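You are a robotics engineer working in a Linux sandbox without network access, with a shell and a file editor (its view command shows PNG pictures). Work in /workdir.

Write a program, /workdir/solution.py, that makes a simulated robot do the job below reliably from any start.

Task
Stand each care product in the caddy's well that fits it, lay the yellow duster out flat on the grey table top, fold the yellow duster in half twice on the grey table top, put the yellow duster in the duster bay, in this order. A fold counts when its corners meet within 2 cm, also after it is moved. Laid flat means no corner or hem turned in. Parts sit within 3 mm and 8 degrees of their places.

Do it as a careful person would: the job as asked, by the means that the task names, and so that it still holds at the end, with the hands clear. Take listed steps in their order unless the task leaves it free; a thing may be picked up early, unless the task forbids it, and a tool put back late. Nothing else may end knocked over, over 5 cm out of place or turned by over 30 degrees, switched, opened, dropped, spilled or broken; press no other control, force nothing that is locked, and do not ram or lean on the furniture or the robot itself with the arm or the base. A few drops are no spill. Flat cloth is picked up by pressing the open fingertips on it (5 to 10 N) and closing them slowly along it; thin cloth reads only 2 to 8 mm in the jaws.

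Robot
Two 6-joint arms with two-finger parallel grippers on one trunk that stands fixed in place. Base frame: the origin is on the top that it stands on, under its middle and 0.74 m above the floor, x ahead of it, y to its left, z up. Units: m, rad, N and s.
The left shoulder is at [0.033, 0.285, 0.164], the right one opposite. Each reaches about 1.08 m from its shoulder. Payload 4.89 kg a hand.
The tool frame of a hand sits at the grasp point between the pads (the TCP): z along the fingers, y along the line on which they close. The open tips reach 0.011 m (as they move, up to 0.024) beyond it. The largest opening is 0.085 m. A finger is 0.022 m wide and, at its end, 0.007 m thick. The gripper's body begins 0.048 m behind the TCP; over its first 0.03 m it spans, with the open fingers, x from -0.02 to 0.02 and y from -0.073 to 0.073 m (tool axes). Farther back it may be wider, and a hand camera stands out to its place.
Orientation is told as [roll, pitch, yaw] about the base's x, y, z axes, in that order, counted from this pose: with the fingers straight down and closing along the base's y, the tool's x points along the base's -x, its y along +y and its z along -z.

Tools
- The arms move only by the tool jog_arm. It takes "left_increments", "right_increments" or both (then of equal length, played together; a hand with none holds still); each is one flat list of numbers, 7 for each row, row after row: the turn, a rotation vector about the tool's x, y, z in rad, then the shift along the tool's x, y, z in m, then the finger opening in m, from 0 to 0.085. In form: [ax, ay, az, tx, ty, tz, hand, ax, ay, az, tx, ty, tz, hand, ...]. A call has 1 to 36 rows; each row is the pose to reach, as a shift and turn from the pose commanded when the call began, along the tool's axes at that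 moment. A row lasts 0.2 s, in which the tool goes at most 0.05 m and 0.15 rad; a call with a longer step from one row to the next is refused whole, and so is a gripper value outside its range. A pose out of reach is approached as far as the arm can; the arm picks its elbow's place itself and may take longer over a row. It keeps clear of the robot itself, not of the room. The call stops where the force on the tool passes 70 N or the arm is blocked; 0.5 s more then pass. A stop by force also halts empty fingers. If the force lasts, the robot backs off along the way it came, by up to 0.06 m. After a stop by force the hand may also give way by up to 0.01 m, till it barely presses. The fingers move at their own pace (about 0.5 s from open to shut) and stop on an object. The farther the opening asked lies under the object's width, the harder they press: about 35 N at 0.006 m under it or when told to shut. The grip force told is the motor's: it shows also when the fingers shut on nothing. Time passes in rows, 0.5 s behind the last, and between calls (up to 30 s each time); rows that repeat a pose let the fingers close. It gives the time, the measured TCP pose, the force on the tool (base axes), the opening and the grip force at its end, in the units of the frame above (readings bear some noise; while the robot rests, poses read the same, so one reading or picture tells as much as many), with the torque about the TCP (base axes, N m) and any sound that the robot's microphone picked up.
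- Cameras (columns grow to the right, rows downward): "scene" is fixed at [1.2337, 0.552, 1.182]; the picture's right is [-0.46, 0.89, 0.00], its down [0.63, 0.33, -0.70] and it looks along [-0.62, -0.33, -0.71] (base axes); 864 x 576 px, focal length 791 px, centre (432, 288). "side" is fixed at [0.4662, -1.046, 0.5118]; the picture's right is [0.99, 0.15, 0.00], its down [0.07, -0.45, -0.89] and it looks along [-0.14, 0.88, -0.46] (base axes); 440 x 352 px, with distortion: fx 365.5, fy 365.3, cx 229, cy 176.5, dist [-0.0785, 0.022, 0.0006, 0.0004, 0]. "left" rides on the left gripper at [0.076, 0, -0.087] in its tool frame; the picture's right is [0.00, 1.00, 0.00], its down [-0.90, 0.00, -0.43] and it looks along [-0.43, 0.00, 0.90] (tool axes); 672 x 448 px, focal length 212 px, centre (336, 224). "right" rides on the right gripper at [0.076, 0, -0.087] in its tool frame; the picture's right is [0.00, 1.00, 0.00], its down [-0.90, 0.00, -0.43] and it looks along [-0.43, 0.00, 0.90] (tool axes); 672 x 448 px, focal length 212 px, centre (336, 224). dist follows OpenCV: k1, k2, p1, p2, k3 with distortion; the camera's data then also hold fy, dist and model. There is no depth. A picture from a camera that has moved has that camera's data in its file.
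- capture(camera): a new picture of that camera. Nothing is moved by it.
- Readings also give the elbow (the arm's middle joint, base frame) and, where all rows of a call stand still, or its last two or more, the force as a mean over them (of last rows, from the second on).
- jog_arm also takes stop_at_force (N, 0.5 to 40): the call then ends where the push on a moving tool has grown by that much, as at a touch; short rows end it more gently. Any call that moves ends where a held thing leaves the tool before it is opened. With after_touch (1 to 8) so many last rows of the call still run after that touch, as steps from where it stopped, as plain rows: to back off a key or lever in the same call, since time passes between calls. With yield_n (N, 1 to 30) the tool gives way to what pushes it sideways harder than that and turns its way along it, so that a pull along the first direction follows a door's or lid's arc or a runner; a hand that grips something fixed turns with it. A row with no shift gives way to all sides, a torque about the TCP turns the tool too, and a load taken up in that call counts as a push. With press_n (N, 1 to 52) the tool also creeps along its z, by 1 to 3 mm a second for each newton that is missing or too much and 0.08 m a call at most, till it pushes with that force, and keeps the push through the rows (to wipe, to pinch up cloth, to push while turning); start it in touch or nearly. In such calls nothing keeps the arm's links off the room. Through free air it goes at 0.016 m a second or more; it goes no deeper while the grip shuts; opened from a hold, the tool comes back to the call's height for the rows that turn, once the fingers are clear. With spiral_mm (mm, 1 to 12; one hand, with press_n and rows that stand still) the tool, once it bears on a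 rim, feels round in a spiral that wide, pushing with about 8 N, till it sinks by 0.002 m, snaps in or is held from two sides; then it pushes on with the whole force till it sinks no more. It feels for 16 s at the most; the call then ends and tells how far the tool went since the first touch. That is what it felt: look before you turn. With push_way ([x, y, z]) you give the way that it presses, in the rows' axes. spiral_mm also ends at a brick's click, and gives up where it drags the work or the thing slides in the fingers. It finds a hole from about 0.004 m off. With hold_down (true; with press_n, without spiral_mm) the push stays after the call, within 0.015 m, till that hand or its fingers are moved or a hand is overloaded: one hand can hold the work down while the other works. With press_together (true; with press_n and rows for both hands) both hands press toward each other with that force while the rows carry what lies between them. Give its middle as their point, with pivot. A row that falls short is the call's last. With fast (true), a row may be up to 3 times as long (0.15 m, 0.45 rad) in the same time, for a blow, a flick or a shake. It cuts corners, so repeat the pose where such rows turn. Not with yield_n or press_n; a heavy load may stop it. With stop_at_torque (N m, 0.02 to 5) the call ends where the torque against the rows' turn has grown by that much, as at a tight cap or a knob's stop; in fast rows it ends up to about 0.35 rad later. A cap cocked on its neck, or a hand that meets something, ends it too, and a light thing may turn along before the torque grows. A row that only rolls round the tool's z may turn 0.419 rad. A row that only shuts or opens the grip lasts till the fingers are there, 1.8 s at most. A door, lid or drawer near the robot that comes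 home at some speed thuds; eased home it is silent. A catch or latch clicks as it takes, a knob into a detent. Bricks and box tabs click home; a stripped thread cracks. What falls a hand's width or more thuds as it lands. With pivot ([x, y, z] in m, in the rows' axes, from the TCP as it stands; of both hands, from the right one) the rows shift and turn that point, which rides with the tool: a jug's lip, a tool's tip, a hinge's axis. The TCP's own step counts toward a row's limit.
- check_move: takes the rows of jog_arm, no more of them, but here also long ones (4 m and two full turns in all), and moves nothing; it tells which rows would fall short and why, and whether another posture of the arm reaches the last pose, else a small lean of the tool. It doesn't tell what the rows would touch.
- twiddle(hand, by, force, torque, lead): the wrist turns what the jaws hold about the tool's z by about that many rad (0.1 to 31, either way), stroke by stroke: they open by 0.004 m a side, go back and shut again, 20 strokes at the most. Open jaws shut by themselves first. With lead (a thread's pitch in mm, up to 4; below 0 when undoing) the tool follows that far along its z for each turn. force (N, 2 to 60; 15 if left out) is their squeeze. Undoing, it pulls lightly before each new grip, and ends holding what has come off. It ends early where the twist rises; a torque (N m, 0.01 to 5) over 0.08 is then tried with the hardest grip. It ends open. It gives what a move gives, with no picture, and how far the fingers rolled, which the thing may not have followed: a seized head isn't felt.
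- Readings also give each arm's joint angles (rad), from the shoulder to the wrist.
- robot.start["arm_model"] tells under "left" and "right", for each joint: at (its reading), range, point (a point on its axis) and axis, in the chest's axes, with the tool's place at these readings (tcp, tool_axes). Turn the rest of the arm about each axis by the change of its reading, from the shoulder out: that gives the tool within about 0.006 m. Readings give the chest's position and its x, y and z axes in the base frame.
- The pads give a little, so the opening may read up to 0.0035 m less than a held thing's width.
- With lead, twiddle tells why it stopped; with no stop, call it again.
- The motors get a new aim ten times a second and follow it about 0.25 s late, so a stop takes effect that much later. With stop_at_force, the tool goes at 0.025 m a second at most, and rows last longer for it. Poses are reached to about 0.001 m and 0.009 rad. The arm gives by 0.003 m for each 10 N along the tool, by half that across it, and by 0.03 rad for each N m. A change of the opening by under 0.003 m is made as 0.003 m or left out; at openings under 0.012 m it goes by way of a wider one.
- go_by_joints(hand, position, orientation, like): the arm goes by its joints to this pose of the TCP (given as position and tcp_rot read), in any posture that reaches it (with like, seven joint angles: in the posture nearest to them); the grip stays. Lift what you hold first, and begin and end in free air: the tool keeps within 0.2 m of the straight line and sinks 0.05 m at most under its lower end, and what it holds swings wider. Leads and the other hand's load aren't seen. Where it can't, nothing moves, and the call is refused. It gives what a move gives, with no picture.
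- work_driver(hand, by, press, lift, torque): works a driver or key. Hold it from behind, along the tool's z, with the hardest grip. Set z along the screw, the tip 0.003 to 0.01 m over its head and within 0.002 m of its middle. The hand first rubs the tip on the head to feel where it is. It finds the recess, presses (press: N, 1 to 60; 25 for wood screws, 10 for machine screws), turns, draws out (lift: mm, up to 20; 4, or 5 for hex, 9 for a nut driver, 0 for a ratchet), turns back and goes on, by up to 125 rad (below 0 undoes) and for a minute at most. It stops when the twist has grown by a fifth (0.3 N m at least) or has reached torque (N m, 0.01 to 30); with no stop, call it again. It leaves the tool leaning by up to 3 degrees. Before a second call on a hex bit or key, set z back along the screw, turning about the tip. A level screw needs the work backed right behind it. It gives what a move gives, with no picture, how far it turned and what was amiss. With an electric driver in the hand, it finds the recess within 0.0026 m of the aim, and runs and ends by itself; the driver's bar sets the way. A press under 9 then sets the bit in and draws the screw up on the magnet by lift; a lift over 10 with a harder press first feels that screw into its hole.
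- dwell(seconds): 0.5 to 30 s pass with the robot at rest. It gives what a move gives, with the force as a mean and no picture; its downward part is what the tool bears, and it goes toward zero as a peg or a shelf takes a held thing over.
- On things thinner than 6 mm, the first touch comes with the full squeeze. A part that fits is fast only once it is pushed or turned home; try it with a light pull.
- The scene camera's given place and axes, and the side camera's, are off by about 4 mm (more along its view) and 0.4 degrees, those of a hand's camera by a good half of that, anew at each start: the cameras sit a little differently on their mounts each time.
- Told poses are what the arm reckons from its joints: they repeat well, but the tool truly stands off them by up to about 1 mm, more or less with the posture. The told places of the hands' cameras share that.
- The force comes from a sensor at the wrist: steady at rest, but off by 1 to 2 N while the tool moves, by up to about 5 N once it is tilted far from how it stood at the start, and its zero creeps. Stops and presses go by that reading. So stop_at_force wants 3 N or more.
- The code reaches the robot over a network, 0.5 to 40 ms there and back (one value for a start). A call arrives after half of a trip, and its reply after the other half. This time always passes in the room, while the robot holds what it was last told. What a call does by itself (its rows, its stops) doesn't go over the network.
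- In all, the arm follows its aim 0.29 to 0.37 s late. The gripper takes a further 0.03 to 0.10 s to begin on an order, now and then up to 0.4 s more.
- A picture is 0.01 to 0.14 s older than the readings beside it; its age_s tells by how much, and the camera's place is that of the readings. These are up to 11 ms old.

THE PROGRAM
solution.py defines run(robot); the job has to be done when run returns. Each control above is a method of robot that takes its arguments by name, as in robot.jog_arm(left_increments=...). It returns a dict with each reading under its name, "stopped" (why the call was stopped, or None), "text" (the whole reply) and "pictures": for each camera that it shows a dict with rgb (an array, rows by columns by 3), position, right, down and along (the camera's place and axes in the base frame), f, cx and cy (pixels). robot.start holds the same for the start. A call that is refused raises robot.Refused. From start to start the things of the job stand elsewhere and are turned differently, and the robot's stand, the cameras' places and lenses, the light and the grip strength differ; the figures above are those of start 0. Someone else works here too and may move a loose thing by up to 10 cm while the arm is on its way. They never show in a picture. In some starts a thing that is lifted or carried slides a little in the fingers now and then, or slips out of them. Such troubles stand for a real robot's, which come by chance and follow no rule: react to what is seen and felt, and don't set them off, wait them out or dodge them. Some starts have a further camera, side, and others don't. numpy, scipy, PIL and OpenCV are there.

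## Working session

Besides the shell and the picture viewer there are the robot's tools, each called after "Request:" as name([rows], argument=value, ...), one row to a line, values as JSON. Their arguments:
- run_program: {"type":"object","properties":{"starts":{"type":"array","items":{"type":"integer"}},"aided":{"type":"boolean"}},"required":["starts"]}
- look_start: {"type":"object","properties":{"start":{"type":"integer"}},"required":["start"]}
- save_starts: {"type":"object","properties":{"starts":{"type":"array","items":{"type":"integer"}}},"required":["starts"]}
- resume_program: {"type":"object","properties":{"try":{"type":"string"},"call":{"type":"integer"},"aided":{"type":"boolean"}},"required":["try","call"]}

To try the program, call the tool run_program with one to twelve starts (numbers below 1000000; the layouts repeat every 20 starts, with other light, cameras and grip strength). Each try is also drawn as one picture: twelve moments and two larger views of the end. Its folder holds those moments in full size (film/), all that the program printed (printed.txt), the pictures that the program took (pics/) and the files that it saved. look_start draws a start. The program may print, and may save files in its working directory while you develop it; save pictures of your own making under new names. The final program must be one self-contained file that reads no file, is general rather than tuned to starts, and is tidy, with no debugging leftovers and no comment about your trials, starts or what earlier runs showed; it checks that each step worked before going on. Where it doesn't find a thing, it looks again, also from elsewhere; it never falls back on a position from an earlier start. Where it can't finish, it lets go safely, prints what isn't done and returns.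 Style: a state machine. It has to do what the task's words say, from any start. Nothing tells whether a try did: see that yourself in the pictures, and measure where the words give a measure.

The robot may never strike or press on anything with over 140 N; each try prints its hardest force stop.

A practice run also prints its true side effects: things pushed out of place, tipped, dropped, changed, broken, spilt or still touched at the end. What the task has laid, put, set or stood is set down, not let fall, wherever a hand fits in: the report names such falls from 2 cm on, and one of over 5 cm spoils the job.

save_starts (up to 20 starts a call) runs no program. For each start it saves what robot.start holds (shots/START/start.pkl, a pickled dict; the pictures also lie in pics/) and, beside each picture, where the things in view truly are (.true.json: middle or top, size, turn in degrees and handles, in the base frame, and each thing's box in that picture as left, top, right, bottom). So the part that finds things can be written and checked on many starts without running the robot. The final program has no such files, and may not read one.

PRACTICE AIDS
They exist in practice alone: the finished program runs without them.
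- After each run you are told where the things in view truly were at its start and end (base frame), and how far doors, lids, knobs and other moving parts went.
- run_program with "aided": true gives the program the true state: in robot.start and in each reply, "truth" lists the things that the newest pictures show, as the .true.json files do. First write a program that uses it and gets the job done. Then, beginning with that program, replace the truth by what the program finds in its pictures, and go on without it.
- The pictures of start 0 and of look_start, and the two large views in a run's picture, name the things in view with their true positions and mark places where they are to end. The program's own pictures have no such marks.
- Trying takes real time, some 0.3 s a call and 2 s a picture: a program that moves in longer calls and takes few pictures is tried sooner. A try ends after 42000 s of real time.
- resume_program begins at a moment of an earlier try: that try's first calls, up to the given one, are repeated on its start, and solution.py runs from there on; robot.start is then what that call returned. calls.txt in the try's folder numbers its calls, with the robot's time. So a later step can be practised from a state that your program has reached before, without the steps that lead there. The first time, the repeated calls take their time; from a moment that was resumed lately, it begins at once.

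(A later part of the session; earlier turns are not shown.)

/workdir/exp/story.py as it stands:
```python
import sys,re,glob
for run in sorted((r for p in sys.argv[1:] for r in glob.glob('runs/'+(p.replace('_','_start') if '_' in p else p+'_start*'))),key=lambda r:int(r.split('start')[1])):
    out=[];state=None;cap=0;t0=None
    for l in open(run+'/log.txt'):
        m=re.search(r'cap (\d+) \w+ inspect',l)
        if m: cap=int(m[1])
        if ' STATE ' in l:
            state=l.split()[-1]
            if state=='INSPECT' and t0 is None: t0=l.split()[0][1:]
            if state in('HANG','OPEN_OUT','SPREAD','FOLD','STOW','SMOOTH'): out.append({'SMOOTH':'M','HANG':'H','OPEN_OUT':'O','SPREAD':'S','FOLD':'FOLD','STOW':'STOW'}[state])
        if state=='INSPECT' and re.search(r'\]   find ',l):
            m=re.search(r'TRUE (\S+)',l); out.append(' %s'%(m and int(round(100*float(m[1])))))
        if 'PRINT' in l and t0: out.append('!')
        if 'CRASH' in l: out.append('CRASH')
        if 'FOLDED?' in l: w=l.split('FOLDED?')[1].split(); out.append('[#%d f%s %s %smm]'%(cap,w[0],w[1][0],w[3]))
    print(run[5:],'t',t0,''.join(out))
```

Request:
run_program(starts=[61,62,65,66,68,69,71,72,74,75,77,79], aided=true)

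```text
start 61: the program ran to its end; ended at 519 s after 274 calls; force stops 0; side effects: none; picture: runs/085_start61/film.png
truly, at the start (base frame, m): oak oil bottle middle [0.281, -0.473, 0.053], turned -138.0 degrees; touch-up paint pot middle [0.498, -0.323, 0.03], turned 171.0 degrees; wax brush middle [0.267, -0.316, 0.053], turned 103.0 degrees; scratch pen middle [0.266, -0.375, 0.038], turned 127.0 degrees; beeswax tin middle [0.499, -0.442, 0.022], turned 138.0 degrees; glue bottle middle [0.425, -0.198, 0.044], turned 28.0 degrees; wax filler stick middle [0.312, -0.22, 0.03], turned -69.0 degrees; yellow duster middle [0.341, -0.063, 0.016], its own corners [[0.328, -0.17, 0.001], [0.311, -0.055, 0.001], [0.404, 0.032, 0.001], [0.418, -0.141, 0.001]], 30% lying open; grey table top top [0.25, -0.05, 0.0], turned 90.0 degrees; duster bay top [0.442, 0.28, 0.006], turned 90.0 degrees; oak caddy middle [0.385, 0.28, 0.017], turned 90.0 degrees
truly, at the end (base frame, m): oak oil bottle middle [0.253, 0.2, 0.059], turned 148.0 degrees; touch-up paint pot middle [0.255, 0.359, 0.036], turned -117.0 degrees; wax brush middle [0.245, 0.255, 0.059], turned 134.0 degrees; scratch pen middle [0.242, 0.3, 0.044], turned -68.0 degrees; beeswax tin middle [0.305, 0.28, 0.028], turned -56.0 degrees; glue bottle middle [0.312, 0.207, 0.05], turned 30.0 degrees; wax filler stick middle [0.312, 0.356, 0.036], turned 1.0 degrees; yellow duster middle [0.45, 0.288, 0.01], its own corners [[0.535, 0.223, 0.007], [0.537, 0.219, 0.009], [0.535, 0.218, 0.01], [0.533, 0.218, 0.012]], 26% lying open; grey table top top [0.25, -0.05, 0.0], turned 90.0 degrees; duster bay top [0.443, 0.283, 0.006], turned 91.0 degrees
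Done.

start 62: the program ran to its end; ended at 778 s after 425 calls; force stops 0; side effects: none; picture: runs/085_start62/film.png
truly, at the start (base frame, m): oak oil bottle middle [0.52, -0.145, 0.053], turned 140.0 degrees; touch-up paint pot middle [0.353, -0.387, 0.03], turned -45.0 degrees; wax brush middle [0.181, -0.35, 0.053], turned 73.0 degrees; scratch pen middle [0.292, -0.212, 0.038], turned 110.0 degrees; beeswax tin middle [0.474, -0.289, 0.022], turned -105.0 degrees; glue bottle middle [0.452, -0.472, 0.044], turned -3.0 degrees; wax filler stick middle [0.33, -0.12, 0.03], turned -78.0 degrees; yellow duster middle [0.399, -0.011, 0.019], its own corners [[0.429, -0.122, 0.001], [0.403, 0.028, 0.001], [0.437, 0.101, 0.001], [0.483, -0.059, 0.002]], 28% lying open; grey table top top [0.25, 0.0, 0.0], turned 90.0 degrees; duster bay top [0.442, 0.33, 0.006], turned 90.0 degrees; oak caddy middle [0.385, 0.33, 0.017], turned 90.0 degrees
truly, at the end (base frame, m): oak oil bottle middle [0.251, 0.249, 0.059], turned 141.0 degrees; touch-up paint pot middle [0.254, 0.407, 0.036], turned -43.0 degrees; wax brush middle [0.242, 0.306, 0.059], turned -76.0 degrees; scratch pen middle [0.241, 0.35, 0.044], turned 95.0 degrees; beeswax tin middle [0.303, 0.331, 0.028], turned -118.0 degrees; glue bottle middle [0.311, 0.255, 0.05], turned 75.0 degrees; wax filler stick middle [0.312, 0.404, 0.036], turned -90.0 degrees; yellow duster middle [0.289, -0.005, 0.013], its own corners [[0.293, 0.131, 0.002], [0.292, 0.039, 0.001], [0.274, -0.182, 0.001], [0.348, -0.025, 0.025]], 30% lying open; grey table top top [0.25, 0.0, 0.0], turned 90.0 degrees; duster bay top [0.442, 0.33, 0.006], turned 90.0 degrees; oak caddy middle [0.385, 0.33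, 0.017], turned 90.0 degrees
carry: stopped in row 2 (right hand): the held thing left the tool; the commanded pose is now the measured one
carry: stopped in row 2 (left hand): the held thing left the tool; the commanded pose is now the measured one
carry: stopped in row 2 (left hand): the held thing left the tool; the commanded pose is now the measured one
carry: stopped in row 3 (right hand): the held thing left the tool; the commanded pose is now the measured one
smooth: the duster cannot be reached
fold: the duster has slipped
The duster does not lie true, so it is opened again.
Not done: the duster is not folded and in its bay

start 65: the program ran to its end; ended at 579 s after 304 calls; force stops 0; side effects: none; picture: runs/085_start65/film.png
truly, at the start (base frame, m): oak oil bottle middle [0.279, -0.2, 0.053], turned 74.0 degrees; touch-up paint pot middle [0.421, -0.256, 0.03], turned -4.0 degrees; wax brush middle [0.327, -0.27, 0.053], turned 63.0 degrees; scratch pen middle [0.372, -0.379, 0.038], turned 97.0 degrees; beeswax tin middle [0.329, -0.523, 0.022], turned -34.0 degrees; glue bottle middle [0.537, -0.227, 0.044], turned 46.0 degrees; wax filler stick middle [0.26, -0.347, 0.03], turned -128.0 degrees; yellow duster middle [0.385, -0.033, 0.018], its own corners [[0.437, -0.129, 0.001], [0.351, -0.035, 0.001], [0.364, 0.086, 0.001], [0.481, -0.068, 0.001]], 32% lying open; grey table top top [0.25, -0.05, 0.0], turned 90.0 degrees; duster bay top [0.442, 0.28, 0.006], turned 90.0 degrees; oak caddy middle [0.385, 0.28, 0.017], turned 90.0 degrees
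truly, at the end (base frame, m): oak oil bottle middle [0.253, 0.201, 0.059], turned 105.0 degrees; touch-up paint pot middle [0.254, 0.358, 0.036], turned -108.0 degrees; wax brush middle [0.244, 0.256, 0.059], turned 42.0 degrees; scratch pen middle [0.243, 0.3, 0.044], turned 144.0 degrees; beeswax tin middle [0.306, 0.282, 0.028], turned 132.0 degrees; glue bottle middle [0.313, 0.208, 0.05], turned 47.0 degrees; wax filler stick middle [0.312, 0.357, 0.036], turned -179.0 degrees; yellow duster middle [0.452, 0.29, 0.01], its own corners [[0.536, 0.221, 0.015], [0.53, 0.218, 0.014], [0.534, 0.219, 0.01], [0.537, 0.221, 0.007]], 26% lying open; grey table top top [0.25, -0.05, 0.0], turned 90.0 degrees; duster bay top [0.443, 0.285, 0.006], turned 91.0 degrees
spread: the duster has slipped
Done.

start 66: the program ran to its end; ended at 536 s after 265 calls; force stops 0; side effects: none; picture: runs/085_start66/film.png
truly, at the start (base frame, m): oak oil bottle middle [0.445, -0.329, 0.053], turned -136.0 degrees; touch-up paint pot middle [0.146, -0.545, 0.03], turned 138.0 degrees; wax brush middle [0.313, -0.429, 0.053], turned 87.0 degrees; scratch pen middle [0.32, -0.254, 0.038], turned 112.0 degrees; beeswax tin middle [0.476, -0.518, 0.022], turned -129.0 degrees; glue bottle middle [0.461, -0.42, 0.044], turned -55.0 degrees; wax filler stick middle [0.262, -0.314, 0.03], turned -49.0 degrees; yellow duster middle [0.331, -0.073, 0.017], its own corners [[0.364, -0.161, 0.001], [0.283, -0.088, 0.001], [0.336, 0.046, 0.001], [0.436, -0.114, 0.001]], 33% lying open; grey table top top [0.25, -0.1, 0.0], turned 90.0 degrees; duster bay top [0.442, 0.23, 0.006], turned 90.0 degrees; oak caddy middle [0.385, 0.23, 0.017], turned 90.0 degrees
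truly, at the end (base frame, m): oak oil bottle middle [0.248, 0.151, 0.059], turned -139.0 degrees; touch-up paint pot middle [0.252, 0.308, 0.036], turned 145.0 degrees; wax brush middle [0.24, 0.207, 0.059], turned 117.0 degrees; scratch pen middle [0.241, 0.251, 0.044], turned -171.0 degrees; beeswax tin middle [0.301, 0.23, 0.028], turned -115.0 degrees; glue bottle middle [0.309, 0.157, 0.05], turned -56.0 degrees; wax filler stick middle [0.312, 0.305, 0.036], turned 89.0 degrees; yellow duster middle [0.446, 0.238, 0.01], its own corners [[0.532, 0.173, 0.015], [0.527, 0.162, 0.008], [0.524, 0.16, 0.009], [0.527, 0.16, 0.011]], 27% lying open; grey table top top [0.25, -0.1, 0.0], turned 90.0 degrees; duster bay top [0.44, 0.229, 0.006], turned 89.0 degrees
fold: stopped in row 21 (left hand): the held thing left the tool; the commanded pose is now the measured one
Done.

start 68: the program ran to its end; ended at 488 s after 257 calls; force stops 0; side effects: none; picture: runs/085_start68/film.png
truly, at the start (base frame, m): oak oil bottle middle [0.321, -0.401, 0.053], turned 15.0 degrees; touch-up paint pot middle [0.511, -0.334, 0.03], turned 162.0 degrees; wax brush middle [0.264, -0.372, 0.053], turned 51.0 degrees; scratch pen middle [0.239, -0.312, 0.038], turned 74.0 degrees; beeswax tin middle [0.543, -0.213, 0.022], turned -133.0 degrees; glue bottle middle [0.409, -0.283, 0.044], turned 17.0 degrees; wax filler stick middle [0.476, -0.119, 0.03], turned -71.0 degrees; yellow duster middle [0.407, 0.006, 0.016], its own corners [[0.422, -0.107, 0.001], [0.354, 0.022, 0.001], [0.417, 0.135, 0.001], [0.462, -0.026, 0.001]], 32% lying open; grey table top top [0.25, 0.0, 0.0], turned 90.0 degrees; duster bay top [0.442, 0.33, 0.006],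 turned 90.0 degrees; oak caddy middle [0.385, 0.33, 0.017], turned 90.0 degrees
truly, at the end (base frame, m): oak oil bottle middle [0.254, 0.251, 0.059], turned 15.0 degrees; touch-up paint pot middle [0.255, 0.409, 0.036], turned 163.0 degrees; wax brush middle [0.245, 0.306, 0.059], turned -38.0 degrees; scratch pen middle [0.243, 0.352, 0.044], turned -72.0 degrees; beeswax tin middle [0.303, 0.333, 0.028], turned -147.0 degrees; glue bottle middle [0.313, 0.259, 0.05], turned 18.0 degrees; wax filler stick middle [0.312, 0.407, 0.036], turned -89.0 degrees; yellow duster middle [0.451, 0.338, 0.01], its own corners [[0.537, 0.266, 0.01], [0.535, 0.272, 0.021], [0.539, 0.272, 0.007], [0.533, 0.269, 0.008]], 26% lying open; grey table top top [0.25, 0.0, 0.0], turned 90.0 degrees; duster bay top [0.443, 0.335, 0.006], turned 91.0 degrees; oak caddy middle [0.386, 0.334, 0.017], turned 91.0 degrees
Done.

start 69: the program ran to its end; ended at 484 s after 262 calls; force stops 0; side effects: none; picture: runs/085_start69/film.png
truly, at the start (base frame, m): oak oil bottle middle [0.325, -0.1, 0.053], turned -41.0 degrees; touch-up paint pot middle [0.185, -0.28, 0.03], turned -134.0 degrees; wax brush middle [0.305, -0.271, 0.053], turned 70.0 degrees; scratch pen middle [0.29, -0.193, 0.038], turned 112.0 degrees; beeswax tin middle [0.488, -0.211, 0.022], turned 31.0 degrees; glue bottle middle [0.516, -0.354, 0.044], turned 125.0 degrees; wax filler stick middle [0.552, -0.082, 0.03], turned -147.0 degrees; yellow duster middle [0.333, 0.126, 0.017], its own corners [[0.388, 0.047, 0.001], [0.321, 0.132, 0.001], [0.316, 0.247, 0.001], [0.425, 0.115, 0.001]], 28% lying open; grey table top top [0.25, 0.1, 0.0], turned 90.0 degrees; duster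 bay top [0.442, 0.43, 0.006], turned 90.0 degrees; oak caddy middle [0.385, 0.43, 0.017], turned 90.0 degrees
truly, at the end (base frame, m): oak oil bottle middle [0.254, 0.352, 0.059], turned -160.0 degrees; touch-up paint pot middle [0.254, 0.509, 0.036], turned 136.0 degrees; wax brush middle [0.244, 0.406, 0.059], turned -139.0 degrees; scratch pen middle [0.242, 0.451, 0.044], turned 84.0 degrees; beeswax tin middle [0.303, 0.432, 0.028], turned 33.0 degrees; glue bottle middle [0.313, 0.359, 0.05], turned 125.0 degrees; wax filler stick middle [0.312, 0.506, 0.036], turned -179.0 degrees; yellow duster middle [0.453, 0.436, 0.01], its own corners [[0.54, 0.368, 0.013], [0.54, 0.368, 0.007], [0.539, 0.367, 0.008], [0.536, 0.363, 0.011]], 26% lying open; grey table top top [0.25, 0.1, 0.0], turned 90.0 degrees; duster bay top [0.443, 0.435, 0.006], turned 91.0 degrees; oak caddy middle [0.386, 0.434, 0.017], turned 91.0 degrees
Done.

start 71: the program ran to its end; ended at 774 s after 353 calls; force stops 0; side effects: none; picture: runs/085_start71/film.png
truly, at the start (base frame, m): oak oil bottle middle [0.408, -0.476, 0.053], turned -52.0 degrees; touch-up paint pot middle [0.288, -0.262, 0.03], turned 153.0 degrees; wax brush middle [0.268, -0.381, 0.053], turned 59.0 degrees; scratch pen middle [0.197, -0.365, 0.038], turned 81.0 degrees; beeswax tin middle [0.411, -0.15, 0.022], turned -136.0 degrees; glue bottle middle [0.449, -0.316, 0.044], turned -154.0 degrees; wax filler stick middle [0.404, -0.218, 0.03], turned 101.0 degrees; yellow duster middle [0.258, -0.029, 0.017], its own corners [[0.294, -0.12, 0.001], [0.226, -0.027, 0.001], [0.251, 0.09, 0.001], [0.367, -0.067, 0.001]], 32% lying open; duster bay top [0.392, 0.28,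 0.006], turned 90.0 degrees; oak caddy middle [0.335, 0.28, 0.017], turned 90.0 degrees
truly, at the end (base frame, m): oak oil bottle middle [0.201, 0.198, 0.059], turned 39.0 degrees; touch-up paint pot middle [0.206, 0.355, 0.036], turned -154.0 degrees; wax brush middle [0.25, -0.435, 0.012], turned -14.0 degrees; scratch pen middle [0.192, 0.298, 0.044], turned -48.0 degrees; beeswax tin middle [0.252, 0.279, 0.028], turned -167.0 degrees; glue bottle middle [0.26, 0.204, 0.05], turned -58.0 degrees; wax filler stick middle [0.262, 0.352, 0.036], turned -91.0 degrees; yellow duster middle [0.266, -0.12, 0.006], its own corners [[0.39, -0.092, 0.001], [0.263, -0.289, 0.001], [0.405, -0.132, 0.001], [0.239, 0.059, 0.001]], 44% lying open; grey table top top [0.2, -0.05, 0.0], turned 90.0 degrees; duster bay top [0.392, 0.279, 0.006], turned 90.0 degrees
carry: stopped in row 6 (right hand): the held thing left the tool; the commanded pose is now the measured one
carry: stopped in row 3 (right hand): the held thing left the tool; the commanded pose is now the measured one
carry: stopped in row 2 (left hand): the held thing left the tool; the commanded pose is now the measured one
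spread: stopped in row 4 (right hand): the held thing left the tool; the commanded pose is now the measured one
spread: the duster was not pinched
Not done: the wax brush is not in its well; the duster is not folded and in its bay

start 72: the program ran to its end; ended at 851 s after 201 calls; force stops 0; side effects: none; picture: runs/085_start72/film.png
truly, at the start (base frame, m): oak oil bottle middle [0.383, -0.061, 0.053], turned -118.0 degrees; touch-up paint pot middle [0.145, -0.306, 0.03], turned -52.0 degrees; wax brush middle [0.168, -0.218, 0.053], turned 121.0 degrees; scratch pen middle [0.302, -0.106, 0.038], turned 117.0 degrees; beeswax tin middle [0.432, -0.203, 0.022], turned -14.0 degrees; glue bottle middle [0.275, -0.05, 0.044], turned 140.0 degrees; wax filler stick middle [0.504, -0.038, 0.03], turned -3.0 degrees; yellow duster middle [0.374, 0.08, 0.017], its own corners [[0.412, -0.008, 0.001], [0.342, 0.078, 0.001], [0.371, 0.205, 0.001], [0.475, 0.038, 0.001]], 35% lying open; grey table top top [0.25, 0.1, 0.0], turned 90.0 degrees; duster bay top [0.442, 0.43, 0.006], turned 90.0 degrees; oak caddy middle [0.385, 0.43, 0.017], turned 90.0 degrees
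truly, at the end (base frame, m): oak oil bottle middle [0.384, -0.055, 0.053], turned -116.0 degrees; touch-up paint pot middle [0.373, -0.111, 0.023], turned -12.0 degrees; wax brush middle [0.168, -0.218, 0.053], turned 121.0 degrees; scratch pen middle [0.302, -0.106, 0.038], turned 117.0 degrees; beeswax tin middle [0.302, 0.43, 0.028], turned -11.0 degrees; glue bottle middle [0.275, -0.05, 0.044], turned 140.0 degrees; wax filler stick middle [0.504, -0.038, 0.03], turned -3.0 degrees; yellow duster middle [0.374, 0.08, 0.017], its own corners [[0.412, -0.008, 0.001], [0.342, 0.078, 0.001], [0.371, 0.205, 0.001], [0.475, 0.038, 0.001]], 35% lying open; grey table top top [0.25, 0.1, 0.0], turned 90.0 degrees; duster bay top [0.442, 0.43, 0.006], turned 90.0 degrees; oak caddy middle [0.385, 0.43, 0.017], turned 90.0 degrees
carry: stopped in row 9 (right hand): the held thing left the tool; the commanded pose is now the measured one
pick: the paint pot is not between the fingers
Not done: the paint pot is not in its well; the filler stick is not in its well; the scratch pen is not in its well; the glue bottle is not in its well; the oil bottle is not in its well; the wax brush is not in its well; the duster is not folded and in its bay

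start 74: the program ran to its end; ended at 462 s after 249 calls; force stops 0; side effects: none; picture: runs/085_start74/film.png
truly, at the start (base frame, m): oak oil bottle middle [0.55, -0.244, 0.053], turned -20.0 degrees; touch-up paint pot middle [0.436, -0.305, 0.03], turned -174.0 degrees; wax brush middle [0.187, -0.215, 0.053], turned 101.0 degrees; scratch pen middle [0.191, -0.164, 0.038], turned 62.0 degrees; beeswax tin middle [0.256, -0.054, 0.022], turned -102.0 degrees; glue bottle middle [0.379, -0.175, 0.044], turned 144.0 degrees; wax filler stick middle [0.127, -0.174, 0.03], turned 41.0 degrees; yellow duster middle [0.322, 0.076, 0.021], its own corners [[0.367, 0.017, 0.001], [0.308, 0.087, 0.002], [0.308, 0.188, 0.002], [0.371, 0.034, 0.022]], 27% lying open; grey table top top [0.25, 0.1, 0.0], turned 90.0 degrees; duster bay top [0.442, 0.43, 0.006], turned 90.0 degrees; oak caddy middle [0.385, 0.43, 0.017], turned 90.0 degrees
truly, at the end (base frame, m): oak oil bottle middle [0.251, 0.351, 0.059], turned 130.0 degrees; touch-up paint pot middle [0.254, 0.507, 0.036], turned -173.0 degrees; wax brush middle [0.243, 0.404, 0.059], turned -124.0 degrees; scratch pen middle [0.243, 0.45, 0.044], turned -13.0 degrees; beeswax tin middle [0.302, 0.431, 0.028], turned -101.0 degrees; glue bottle middle [0.311, 0.356, 0.05], turned 144.0 degrees; wax filler stick middle [0.313, 0.503, 0.036], turned -180.0 degrees; yellow duster middle [0.443, 0.432, 0.01], its own corners [[0.38, 0.341, 0.01], [0.373, 0.347, 0.009], [0.373, 0.347, 0.007], [0.379, 0.348, 0.012]], 27% lying open; grey table top top [0.25, 0.1, 0.0], turned 90.0 degrees; duster bay top [0.442, 0.43, 0.006], turned 90.0 degrees; oak caddy middle [0.385, 0.43, 0.017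], turned 90.0 degrees
Done.

start 75: the program ran to its end; ended at 786 s after 371 calls; force stops 0; side effects: none; picture: runs/085_start75/film.png
truly, at the start (base frame, m): oak oil bottle middle [0.316, -0.141, 0.053], turned 62.0 degrees; touch-up paint pot middle [0.06, -0.239, 0.03], turned 119.0 degrees; wax brush middle [0.213, -0.249, 0.053], turned 72.0 degrees; scratch pen middle [0.329, -0.285, 0.038], turned 102.0 degrees; beeswax tin middle [0.445, -0.109, 0.022], turned 121.0 degrees; glue bottle middle [0.264, -0.274, 0.044], turned 101.0 degrees; wax filler stick middle [0.182, -0.196, 0.03], turned 135.0 degrees; yellow duster middle [0.383, 0.017, 0.018], its own corners [[0.452, -0.056, 0.001], [0.378, 0.03, 0.004], [0.347, 0.131, 0.001], [0.468, 0.006, 0.001]], 28% lying open; grey table top top [0.25, 0.0, 0.0], turned 90.0 degrees; duster bay top [0.442, 0.33, 0.006], turned 90.0 degrees; oak caddy middle [0.385, 0.33, 0.017], turned 90.0 degrees
truly, at the end (base frame, m): oak oil bottle middle [0.253, 0.252, 0.059], turned 58.0 degrees; touch-up paint pot middle [0.254, 0.409, 0.036], turned 31.0 degrees; wax brush middle [0.245, 0.306, 0.059], turned 91.0 degrees; scratch pen middle [0.242, 0.35, 0.044], turned 149.0 degrees; beeswax tin middle [0.304, 0.333, 0.028], turned 108.0 degrees; glue bottle middle [0.314, 0.259, 0.05], turned -77.0 degrees; wax filler stick middle [0.312, 0.407, 0.036], turned -179.0 degrees; yellow duster middle [0.26, -0.052, 0.011], its own corners [[0.338, 0.068, 0.001], [0.317, 0.1, 0.001], [0.331, -0.208, 0.001], [0.26, -0.185, 0.032]], 35% lying open; grey table top top [0.25, 0.0, 0.0], turned 90.0 degrees; duster bay top [0.443, 0.336, 0.006], turned 91.0 degrees; oak caddy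 middle [0.386, 0.334, 0.017], turned 91.0 degrees
The duster does not lie true, so it is opened again.
Not done: the duster is not folded and in its bay

start 77: the program ran to its end; ended at 469 s after 253 calls; force stops 0; side effects: none; picture: runs/085_start77/film.png
truly, at the start (base frame, m): oak oil bottle middle [0.404, -0.33, 0.053], turned -87.0 degrees; touch-up paint pot middle [0.215, -0.389, 0.03], turned -76.0 degrees; wax brush middle [0.152, -0.204, 0.053], turned 125.0 degrees; scratch pen middle [0.376, -0.203, 0.038], turned 70.0 degrees; beeswax tin middle [0.445, -0.205, 0.022], turned 16.0 degrees; glue bottle middle [0.409, -0.469, 0.044], turned 17.0 degrees; wax filler stick middle [0.172, -0.139, 0.03], turned -110.0 degrees; yellow duster middle [0.323, 0.01, 0.017], its own corners [[0.375, -0.073, 0.001], [0.291, 0.004, 0.001], [0.298, 0.139, 0.001], [0.417, -0.016, 0.001]], 31% lying open; grey table top top [0.25, 0.0, 0.0], turned 90.0 degrees; duster bay top [0.442, 0.33, 0.006], turned 90.0 degrees; oak caddy middle [0.385, 0.33, 0.017], turned 90.0 degrees
truly, at the end (base frame, m): oak oil bottle middle [0.253, 0.251, 0.059], turned -80.0 degrees; touch-up paint pot middle [0.254, 0.409, 0.036], turned -108.0 degrees; wax brush middle [0.244, 0.306, 0.059], turned 141.0 degrees; scratch pen middle [0.243, 0.35, 0.044], turned 152.0 degrees; beeswax tin middle [0.303, 0.333, 0.028], turned 1.0 degrees; glue bottle middle [0.313, 0.258, 0.05], turned -162.0 degrees; wax filler stick middle [0.313, 0.407, 0.036], turned -179.0 degrees; yellow duster middle [0.442, 0.323, 0.01], its own corners [[0.527, 0.253, 0.007], [0.529, 0.252, 0.009], [0.525, 0.248, 0.01], [0.524, 0.252, 0.012]], 26% lying open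; grey table top top [0.25, 0.0, 0.0], turned 90.0 degrees; duster bay top [0.443, 0.334, 0.006], turned 91.0 degrees; oak caddy middle [0.386, 0.333, 0.017], turned 91.0 degrees
Done.

start 79: the program ran to its end; ended at 765 s after 379 calls; force stops 0; side effects: none; picture: runs/085_start79/film.png
truly, at the start (base frame, m): oak oil bottle middle [0.39, -0.301, 0.053], turned -90.0 degrees; touch-up paint pot middle [0.503, -0.133, 0.03], turned -31.0 degrees; wax brush middle [0.332, -0.246, 0.053], turned 77.0 degrees; scratch pen middle [0.276, -0.241, 0.038], turned 125.0 degrees; beeswax tin middle [0.123, -0.178, 0.022], turned 69.0 degrees; glue bottle middle [0.195, -0.288, 0.044], turned 85.0 degrees; wax filler stick middle [0.469, -0.42, 0.03], turned -134.0 degrees; yellow duster middle [0.408, -0.003, 0.016], its own corners [[0.422, -0.109, 0.001], [0.369, 0.0, 0.001], [0.432, 0.117, 0.001], [0.494, -0.067, 0.001]], 32% lying open; grey table top top [0.25, 0.0, 0.0], turned 90.0 degrees; duster bay top [0.442, 0.33, 0.006], turned 90.0 degrees; oak caddy middle [0.385, 0.33, 0.017], turned 90.0 degrees
truly, at the end (base frame, m): oak oil bottle middle [0.252, 0.252, 0.059], turned -89.0 degrees; touch-up paint pot middle [0.254, 0.409, 0.036], turned -30.0 degrees; wax brush middle [0.244, 0.307, 0.059], turned 18.0 degrees; scratch pen middle [0.242, 0.35, 0.044], turned 7.0 degrees; beeswax tin middle [0.302, 0.332, 0.028], turned 56.0 degrees; glue bottle middle [0.313, 0.258, 0.05], turned 41.0 degrees; wax filler stick middle [0.312, 0.407, 0.036], turned -179.0 degrees; yellow duster middle [0.444, 0.34, 0.01], its own corners [[0.374, 0.252, 0.009], [0.383, 0.255, 0.01], [0.382, 0.253, 0.016], [0.374, 0.255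, 0.007]], 27% lying open; grey table top top [0.25, 0.0, 0.0], turned 90.0 degrees; duster bay top [0.443, 0.334, 0.006], turned 91.0 degrees; oak caddy middle [0.386, 0.333, 0.017], turned 91.0 degrees
The duster does not lie true, so it is opened again.
Done.
```

```bash
cd /workdir; python3 exp/story.py 085; python3 exp/t_ply.py 085; grep -h "stepped" runs/085_*/log.txt
```

```text
085_start61 t 222.8  30H 52O 61S 91M 92M 97S 96M 96M 100 98[#66 f0 T 0mm]FOLD 52[#72 f1 T 13mm] 51[#74 f1 T 20mm]FOLD 26[#80 f2 T 5mm] 26[#82 f2 T 5mm]STOW 26[#86 f2 T 7mm]!
085_start62 t 390.6  28H 73O 42S 95M! 95S 96M 99M 99S 87M 86M 90S 95M 100M 99 99[#109 f0 T 0mm]FOLD 50[#115 f1 T 7mm] 52[#117 f1 T 8mm]FOLD! 29[#120 f1 F 45mm]!H 33S!
085_start65 t 210.7  32H 30S! 26H 25H 37O 42S 84M 87M 90S 98M 98 98[#70 f0 T 0mm]FOLD 50[#76 f1 T 9mm] 51[#78 f1 T 10mm]FOLD 26[#84 f2 T 11mm] 26[#86 f2 T 11mm]STOW 26[#90 f2 T 10mm]!
085_start66 t 223.4  33H 64O 59S 77S 99M 100 98[#61 f0 T 0mm]FOLD! 98[#63 f0 T 0mm]FOLD 51[#69 f1 T 4mm] 51[#71 f1 T 5mm]FOLD 26[#77 f2 T 10mm] 26[#79 f2 T 10mm]STOW 27[#83 f2 T 16mm]!
085_start68 t 209.0  32H 40O 39S 72S 96M 96M 100 98[#60 f0 T 0mm]FOLD 51[#66 f1 T 8mm] 50[#68 f1 T 9mm]FOLD 26[#74 f2 T 14mm] 26[#76 f2 T 14mm]STOW 26[#80 f2 T 15mm]!
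085_start69 t 208.4  28H 55O 36S 80S 100M 99M 100 98[#61 f0 T 0mm]FOLD 51[#67 f1 T 4mm] 52[#69 f1 T 6mm]FOLD 27[#75 f2 T 9mm] 26[#77 f2 T 9mm]STOW 26[#81 f2 T 8mm]!
085_start71 t 456.1  32H 67O 57S 96M 98M 96S 97M 96M 97S 98M 98M 97S! 35H 44O 46S!!
085_start72 t None 
085_start74 t 204.2  27H 39O 53S 96M 99M 100 99[#59 f0 T 0mm]FOLD 51[#65 f1 T 4mm] 52[#67 f1 T 4mm]FOLD 27[#73 f2 T 10mm] 26[#75 f2 T 11mm]STOW 27[#79 f2 T 10mm]!
085_start75 t 261.7  28H 40O 58S 84M 88M 94S 99M 99M 99 98[#73 f0 T 0mm]FOLD 50[#79 f1 T 6mm] 51[#81 f1 T 5mm]FOLD 27[#87 f2 T 9mm] 26[#89 f2 T 9mm]STOW 27[#93 f2 T 8mm] 27[#95 f2 F 8mm]!H 26H 20H 22H 41O 31S!
085_start77 t 202.0  31H 61O 63S 98M 99M 100 100[#58 f0 T 0mm]FOLD 52[#64 f1 T 6mm] 50[#66 f1 T 6mm]FOLD 26[#72 f2 T 7mm] 26[#74 f2 T 8mm]STOW 26[#78 f2 T 6mm] 26[#80 f2 T 6mm]!
085_start79 t 210.0  32H 48O 63S 98M 98M 100 98[#58 f0 T 0mm]FOLD 51[#64 f1 T 8mm] 52[#66 f1 F 8mm]!H 31O 30S 48S 48H 40O 58S 97M 95M 97 98[#86 f0 T 0mm]FOLD 50[#92 f1 T 16mm] 50[#94 f1 T 20mm]FOLD 26[#100 f2 T 13mm] 26[#102 f2 T 12mm]STOW 27[#106 f2 T 12mm]!
085_start61 F1 g13 top-bottom [[4, 4, 12], [-1, 3, 5]] | F2 g5 side -1 [[-3, -1, 2], [-2, 0, 3], [-2, 0, 5]] | BAY g7 side -1 [[-4, -2, 2], [-5, 0, 3], [-5, 2, 5]]
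085_start62 F1 g7 top-bottom [[2, 4, 1], [2, -1, 7]]
085_start65 F1 g9 top-bottom [[3, 8, 2], [1, -1, 5]] | F2 g11 side -1 [[0, 4, 5], [-1, 9, 7], [-2, 4, 9]] | BAY g10 side -1 [[-2, 3, 3], [-3, 7, 7], [0, 1, 8]]
085_start66 F1 g4 top-bottom [[1, -3, 1], [4, 1, 0]] | F2 g10 side -1 [[0, 5, 1], [-1, 2, 4], [7, 0, 6]] | BAY g16 side -1 [[-2, 3, 1], [-2, 0, 3], [11, -5, 7]]
085_start68 F1 g8 top-bottom [[1, -2, 2], [8, 1, 0]] | F2 g14 side -1 [[-2, 9, 1], [-8, 5, 2], [1, 5, 13]] | BAY g15 side -1 [[-3, 6, 1], [-6, 2, 3], [0, 4, 14]]
085_start69 F1 g4 top-bottom [[3, 1, 2], [1, 1, 1]] | F2 g9 side -1 [[0, 1, 2], [-5, 7, 3], [-1, 3, 8]] | BAY g8 side -1 [[-1, 1, 1], [-5, 4, 4], [0, 0, 6]]
085_start74 F1 g4 top-bottom [[1, 3, 2], [-1, 1, 2]] | F2 g10 side +1 [[3, 0, 2], [-6, -4, 2], [-2, -4, 5]] | BAY g10 side +1 [[0, 0, 2], [-6, -7, 3], [1, -6, 5]]
085_start75 F1 g6 top-bottom [[0, 1, 5], [5, -1, 3]] | F2 g9 side +1 [[0, 0, 2], [-6, -6, 3], [-1, 0, 3]] | BAY g8 side +1 [[-1, 0, 2], [-5, -5, 3], [0, -2, 4]]
085_start77 F1 g6 top-bottom [[1, 2, 2], [-5, -3, 1]] | F2 g7 side -1 [[2, -4, 1], [-4, 0, 2], [-3, -1, 4]] | BAY g6 side -1 [[-1, -2, 2], [-5, 2, 3], [-1, 3, 5]]
085_start79 F1 g8 top-bottom [[0, -5, 1], [-6, -5, 2]] | F1 g16 top-bottom [[-3, -3, 6], [-1, -15, 4]] | F2 g13 side +1 [[-4, 2, 2], [0, -8, 3], [-8, -7, 7]] | BAY g12 side +1 [[-3, 0, 2], [0, -9, 3], [-2, -8, 9]]
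[516.4 c272]   stepped 0.0s False
[576.5 c302]   stepped 0.0s False
[533.0 c263]   stepped 0.0s False
[485.6 c255]   stepped 0.0s False
[481.7 c260]   stepped 0.0s False
[459.5 c247]   stepped 0.0s False
[599.8 c286]   stepped 0.0s False
[609.2 c293]   stepped 0.0s True
[455.7 c244]   stepped 0.0s False
[466.7 c251]   stepped 0.0s False
[763.0 c377]   stepped 0.0s False
```

```bash
cd /workdir; cat src/70_stock.py
```

```text
# ---------------------------------------------------------------- the steps for the products

CADDY_VIEWS = make_pose([[0.48, 0.33, 0.30], [0.42, 0.45, 0.40], [0.42, 0.20, 0.40]], 0.0, 0.15)
TABLE_VIEWS = np.array([[0.52, -0.28, 0.26, 0.0, 0.1, 0], [0.36, -0.28, 0.26, 0.0, 0.45, 0], [0.42, -0.10, 0.26, 0.3, 0.3, 0]])
SEARCH_POINTS = ((0.42, -0.15), (0.24, -0.42), (0.22, -0.15), (0.42, -0.42), (0.42, 0.15), (0.2, 0.12),
                 (0.42, 0.42), (0.24, 0.45), (0.08, -0.14), (0.08, 0.16), (0.16, -0.56))
ODD_RESTS = ((math.pi / 2, 0.012), (1.15, 0), (0.75, 0), (0.35, 0), (math.pi / 2, 0.028))
SQUEEZE, LIFT = 0.005, 0.08
WELL_DEPTH = BLOCK_TOP - WELL_FLOOR


class ProductSteps:
    """The states that bring the products into their wells."""

    def __init__(self, hands, scene):
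        self.hands, self.scene = hands, scene
        self.transfer = self.grip = None
        self.tries = Counter()

    def survey(self):
        hands, scene = self.hands, self.scene
        hands.parked["right"] = PARKING["right"][-1]
        for view in CADDY_VIEWS:
            hands.arrange({"left": view, "right": TABLE_VIEWS[0]}, [], lowest=0.16)
            caddy, met = find_caddy([scene.see("left")])
            if met > 0.45:
                break
        else:
            raise Trouble("the caddy was not found")
        scene.caddy, pictures = caddy, [scene.see("right")]
        scene.calibrate("left")
        for view in TABLE_VIEWS[1:]:
            hands.arrange({"right": view}, scene.things())
            pictures.append(scene.see("right"))
        scene.calibrate("right")
        for picture in pictures:
            picture.remount(scene.mounts["right"])
        scene.table = find_table(pictures)
        scene.find(pictures)
        return State.SEARCH

    def search(self):
        """Look for the missing products: where they were last seen, then all over the table, then from other sides."""
        scene, pictures = self.scene, []
        lost = [kind for kind in scene.missing if kind in scene.last_seen][:1]
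        views = [(scene.last_seen[kind][:2], side, side == 2 and self.tries[kind, "touched"])
                 for kind in lost for side in range(3)]
        views += [(point, side, side) for side in range(2) for point in SEARCH_POINTS]
        for point, side, thorough in views:
            if not scene.missing:
                break
            try:
                pictures.append(scene.look_at(at_height(point, 0.0), 0.33, side))
            except Trouble:
                continue
            if norm(np.subtract(point, scene.caddy.origin[:2])) < 0.2:
                scene.refit_caddy(pictures[-1])
            scene.review(pictures[-1])
            scene.find(pictures[-2:])
            scene.find(pictures[-2:], math.pi / 2)
            for tilt, rise in ODD_RESTS if thorough else ():
                scene.find(pictures[-3:], tilt, rise, slack=1.0)
        scene.given_up += scene.missing
        return State.CHOOSE

    def choose(self):
        """Plan the next transfer: into a well if that is possible, else to a free spot."""
        hands, scene = self.hands, self.scene
        if scene.missing:
            return State.SEARCH
        hands.choose_parking(scene.things())
        waiting = [scene.loose[kind] for kind in KINDS if kind in scene.loose and self.tries[kind] < 10]
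        waiting.sort(key=lambda product: product.upright)
        if not waiting:
            return State.CHECK_WELLS
        for product in waiting:
            kind, things = product.kind, scene.things(product.kind)
            seat = scene.caddy.seat(kind)
            self.transfer = None
            if product.upright and self.leaves_room(seat, waiting):
                self.transfer = plan_transfer(hands, product, [seat], things)
            if not self.transfer and self.tries[kind, "moved"] < 3:
                self.transfer = (plan_transfer(hands, product, scene.free_spots(product), things)
                                 or plan_transfer(hands, product, self.handier_lies(product), things))
            if self.transfer:
                self.tries[kind] += 1
                return State.PICK
        if hands.out_of_reach:
            hands.out_of_reach.clear()
            return State.CHOOSE
        return State.CHECK_WELLS

    def handier_lies(self, product):
        """Other ways for a fallen product to lie, from which it can be stood up."""
        spots = [] if product.upright else self.scene.free_spots(product, lying=True)[:3]
        for spot, yaw in itertools.product(spots, np.arange(4) * math.pi / 2):
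            foot = at_height(spot.origin[:2] - product.kind.height / 2 * direction(yaw), product.origin[2])
            laid = replace(product, origin=foot, yaw=yaw)
            if plan_transfer(self.hands, laid, [spot], self.scene.things(product.kind)):
                yield laid

    def leaves_room(self, seat, waiting):
        """Whether the lower products can still be put in their wells once this one is in."""
        caddy = self.scene.caddy
        things = [caddy, seat, *map(caddy.seat, self.scene.seated)]
        lower = [caddy.seat(other.kind) for other in waiting if KINDS.index(other.kind) < KINDS.index(seat.kind)]
        return all(any(best_hold(self.hands, "left", other, lean, PLACE_PLAY, things) for lean in STANDING_LEANS[:3])
                   for other in lower)

    def locate(self, product, pictures):
        """Fit the product to be picked to the newest pictures; None if it is not there."""
        scene = self.scene
        score, fitted = rated(pictures, product, scene.products(product.kind), slack=float(not product.upright))
        if score < DOUBTFUL + 0.03:
            scene.forget(product.kind)
            scene.mistaken.append(product)
            return None
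        scene.note(fitted)
        return fitted

    def pick(self):
        hands, scene, transfer = self.hands, self.scene, self.transfer
        hand, product, kind = transfer.hand, transfer.product, transfer.product.kind
        opening = roomy_opening(hands, hand, transfer.pick, kind, scene.things(kind))
        hover = moved(transfer.pick, (0, 0, hover_rise(product)))
        hands.arrange({hand: hover}, scene.things(), {hand: opening})

        earlier = [] if product.upright else list(scene.recent)[-2:]
        picture = scene.see(hand)
        scene.review(picture)
        fitted = self.locate(product, earlier + [picture])
        if scene.missing:
            scene.find([picture])
            return State.CHOOSE
        pose = self.regripped(hand, fitted, transfer.pick)
        column = np.linspace(pose, hover, 4)
        if norm(fitted.middle - product.middle) > 0.008 or hands.gap(hand, column, opening, scene.things(kind)).min() < -0.002:
            return State.CHOOSE

        self.tries[kind, "touched"] += 1
        if hands.move({hand: [moved(pose, z=hover[2] - 0.02), pose]}, stop_at_force=6):
            if hands.pose(hand)[2] > pose[2] + 0.004:
                scene.forget(kind)
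                raise Trouble(f"the hand met something on its way to the {kind.name}")
        fitted = self.locate(fitted, [scene.see(hand)] + ([] if product.upright else [picture]))
        if not fitted:
            raise Trouble(f"the {kind.name} is not between the fingers")
        error = self.regripped(hand, fitted, pose) - hands.pose(hand)
        if product.upright and (norm(error[:2]) > 0.002 or abs(error[3]) > 0.04):
            hands.go({hand: hands.aim[hand] + error * (1, 1, 0, 1, 0, 0)})

        hands.grip({hand: kind.width - SQUEEZE})
        self.grip = Grip.of(fitted, hands.pose(hand))
        self.grip.foot[1] = 0.0
        scene.forget(kind)
        hands.load[hand] = self.grip.balls
        if not self.holding():
            raise Trouble(f"the {kind.name} was not gripped")
        return State.CARRY

    def regripped(self, hand, product, pose):
        """The planned grip, moved to where the product turned out to be."""
        yaw = pose[3]
        if product.kind.square or not product.upright:
            yaw += wrap(product.yaw - yaw, math.pi / 2 if product.upright else math.pi)
        return grip_pose(product, yaw, self.transfer.lean)

    def holding(self):
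        return self.grip is not None and -0.0045 < self.hands.width(self.transfer.hand) - self.grip.kind.width < 0.004

    def go_holding(self, path):
        self.hands.go({self.transfer.hand: path})
        if not self.holding():
            raise Trouble(f"the {self.grip.kind.name} has slipped")

    def carry(self):
        hands, scene, transfer = self.hands, self.scene, self.transfer
        hand, goal = transfer.hand, transfer.goal
        for_well = goal.upright and goal.origin[2] > 0
        lifted = moved(hands.aim[hand], (0, 0, LIFT + (0.0 if transfer.product.upright else 0.04)))
        over = moved(transfer.place, LIFT * UP)
        if goal.upright:
            over = self.grip.pose(at_height(goal.origin, 0.125 if for_well else LIFT), transfer.place[3])
        if self.grip.product(hands.aim[hand]).origin[2] < 0.07:
            self.go_holding(lifted)
        way = hands.route(hand, over, scene.things(), lowest=min(hands.aim[hand][2], over[2]))
        if way is None:
            hands.out_of_reach.append((hand, over))
            raise Trouble(f"no clear way for the {goal.kind.name}")
        self.go_holding(way)
        return State.INSERT if for_well else State.SET_DOWN

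    def measure_grip(self):
        """See how the product sits in the fingers now; gives the picture and the product."""
        hand = self.transfer.hand
        picture, pose = self.scene.see(hand), self.hands.pose(hand)
        met, product = fit_held(picture, self.grip.product(pose), self.scene.products())
        if met > 0.5:
            self.grip = Grip.of(product, pose)
        return picture, self.grip.product(pose)

    def aim_at(self, foot, yaw):
        """The aim that brings the held product upright onto this point, as the hand now reads."""
        hand = self.transfer.hand
        return self.hands.aim[hand] + self.grip.pose(foot, yaw) - self.hands.pose(hand)

    def insert(self):
        hands, scene, transfer = self.hands, self.scene, self.transfer
        hand, kind, yaw = transfer.hand, self.grip.kind, transfer.place[3]
        picture, held = self.measure_grip()
        scene.refit_caddy(picture, [held])
        if norm(scene.caddy.seat(kind).origin - transfer.goal.origin) > 0.006:
            return self.redirect([scene.caddy.seat(kind)])
        for attempt in range(3):
            self.go_holding(self.aim_at(at_height(scene.caddy.seat(kind).origin, BLOCK_TOP + 0.028), yaw))
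            picture, held = self.measure_grip()
            if not scene.refit_caddy(picture, [held]):
                raise Trouble("the wells do not show")
            if kind.square:
                yaw += wrap(scene.caddy.yaw - yaw, math.pi / 2)
            home = self.aim_at(scene.caddy.seat(kind).origin, yaw)
            if self.lower_into_well(home):
                return self.let_go()
        raise Trouble(f"the {kind.name} does not go into its well")

    def lower_into_well(self, home):
        """Lower the product until it bears on something, feel for the well if that is the rim."""
        hands, hand = self.hands, self.transfer.hand
        down = (-UP @ tool_axes(home)).tolist()

        def height():
            if not self.holding():
                raise Trouble(f"the {self.grip.kind.name} has slipped")
            return hands.pose(hand)[2] - home[2]

        self.go_holding(moved(home, (0, 0, WELL_DEPTH + 0.014)))
        hands.move({hand: moved(home, (0, 0, -0.008))}, stop_at_force=8)
        if height() > 0.011:
            hands.play({hand: [hands.aim[hand]] * 2}, press_n=8, spiral_mm=3, push_way=down)
        if 0.005 < height() < 0.017:
            hands.play({hand: [hands.aim[hand]] * 5}, press_n=14, push_way=down)
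        return height() < 0.012

    def set_down(self):
        hands, hand, goal = self.hands, self.transfer.hand, self.transfer.goal
        self.tries[goal.kind, "moved"] += 1
        home = self.transfer.place
        if goal.upright:
            self.measure_grip()
            home = self.aim_at(goal.origin, home[3])
        self.go_holding(moved(home, (0, 0, 0.02)))
        hands.move({hand: moved(home, (0, 0, -0.012))}, stop_at_force=5)
        return self.let_go()

    def let_go(self):
        """Open the hand, draw it up, and see that the product stands where it was put."""
        hands, scene, hand, kind = self.hands, self.scene, self.transfer.hand, self.grip.kind
        product = self.grip.product(hands.pose(hand))
        in_well = scene.caddy.footprint(product.origin) < 0
        hands.grip({hand: min(OPEN, kind.width + PLACE_PLAY)})
        self.grip = hands.load[hand] = None
        stood = scene.caddy.seat(kind) if in_well else Product(kind, at_height(product.origin, 0.0), product.yaw)
        scene.note(stood if self.transfer.goal.upright else self.transfer.goal)
        hands.go({hand: moved(hands.aim[hand], (0, 0, 0.11))})
        picture = scene.see(hand)
        if in_well:
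            scene.refit_caddy(picture)
        scene.review(picture)
        return State.CHOOSE

    def redirect(self, goals):
        """Give the held product another goal, the first of these that can be reached."""
        for goal in goals:
            place = best_hold(self.hands, self.transfer.hand, goal, self.grip.lean, PLACE_PLAY, self.scene.things())
            if place:
                self.transfer = replace(self.transfer, goal=goal, place=place[1])
                return State.CARRY
        raise Trouble(f"no place for the {self.grip.kind.name}")

    def recover(self):
        """After trouble: stand a product that is still held on the table, or look for one that fell."""
        hands, scene = self.hands, self.scene
        if self.holding():
            held = self.grip.product(hands.pose(self.transfer.hand))
            return self.redirect(scene.free_spots(held) + [self.transfer.product])
        if self.grip:
            scene.last_seen[self.grip.kind] = hands.pose(self.transfer.hand)[:3]
            self.release_crooked(self.transfer.hand)
        self.grip, hands.load = None, dict.fromkeys(HANDS)
        hands.rise(0.17)
        scene.recent = deque(list(scene.recent)[-4:], maxlen=8)
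        return State.CHOOSE if scene.table is not None else State.SURVEY

    def release_crooked(self, hand):
        """Set down and let go what sits in the fingers in some unplanned way."""
        hands = self.hands
        if hands.width(hand) > hands.opening[hand] + 0.002 and hands.reading[f"{hand}_gripper_force"] > 5:
            hands.move({hand: moved(hands.aim[hand], z=0.01)}, stop_at_force=5)
            hands.grip({hand: min(OPEN, hands.width(hand) + 0.02)})

    def check_wells(self):
        """Look at the caddy aslant and see that each product stands in its well."""
        scene = self.scene
        self.tries["check"] += 1
        picture = scene.look_at(scene.caddy.to_base(0.05 * UP), 0.27, self.tries["check"])
        scene.refit_caddy(picture)
        scene.review(picture)
        return State.SEARCH if scene.missing and self.tries["check"] < 4 else State.INSPECT
```

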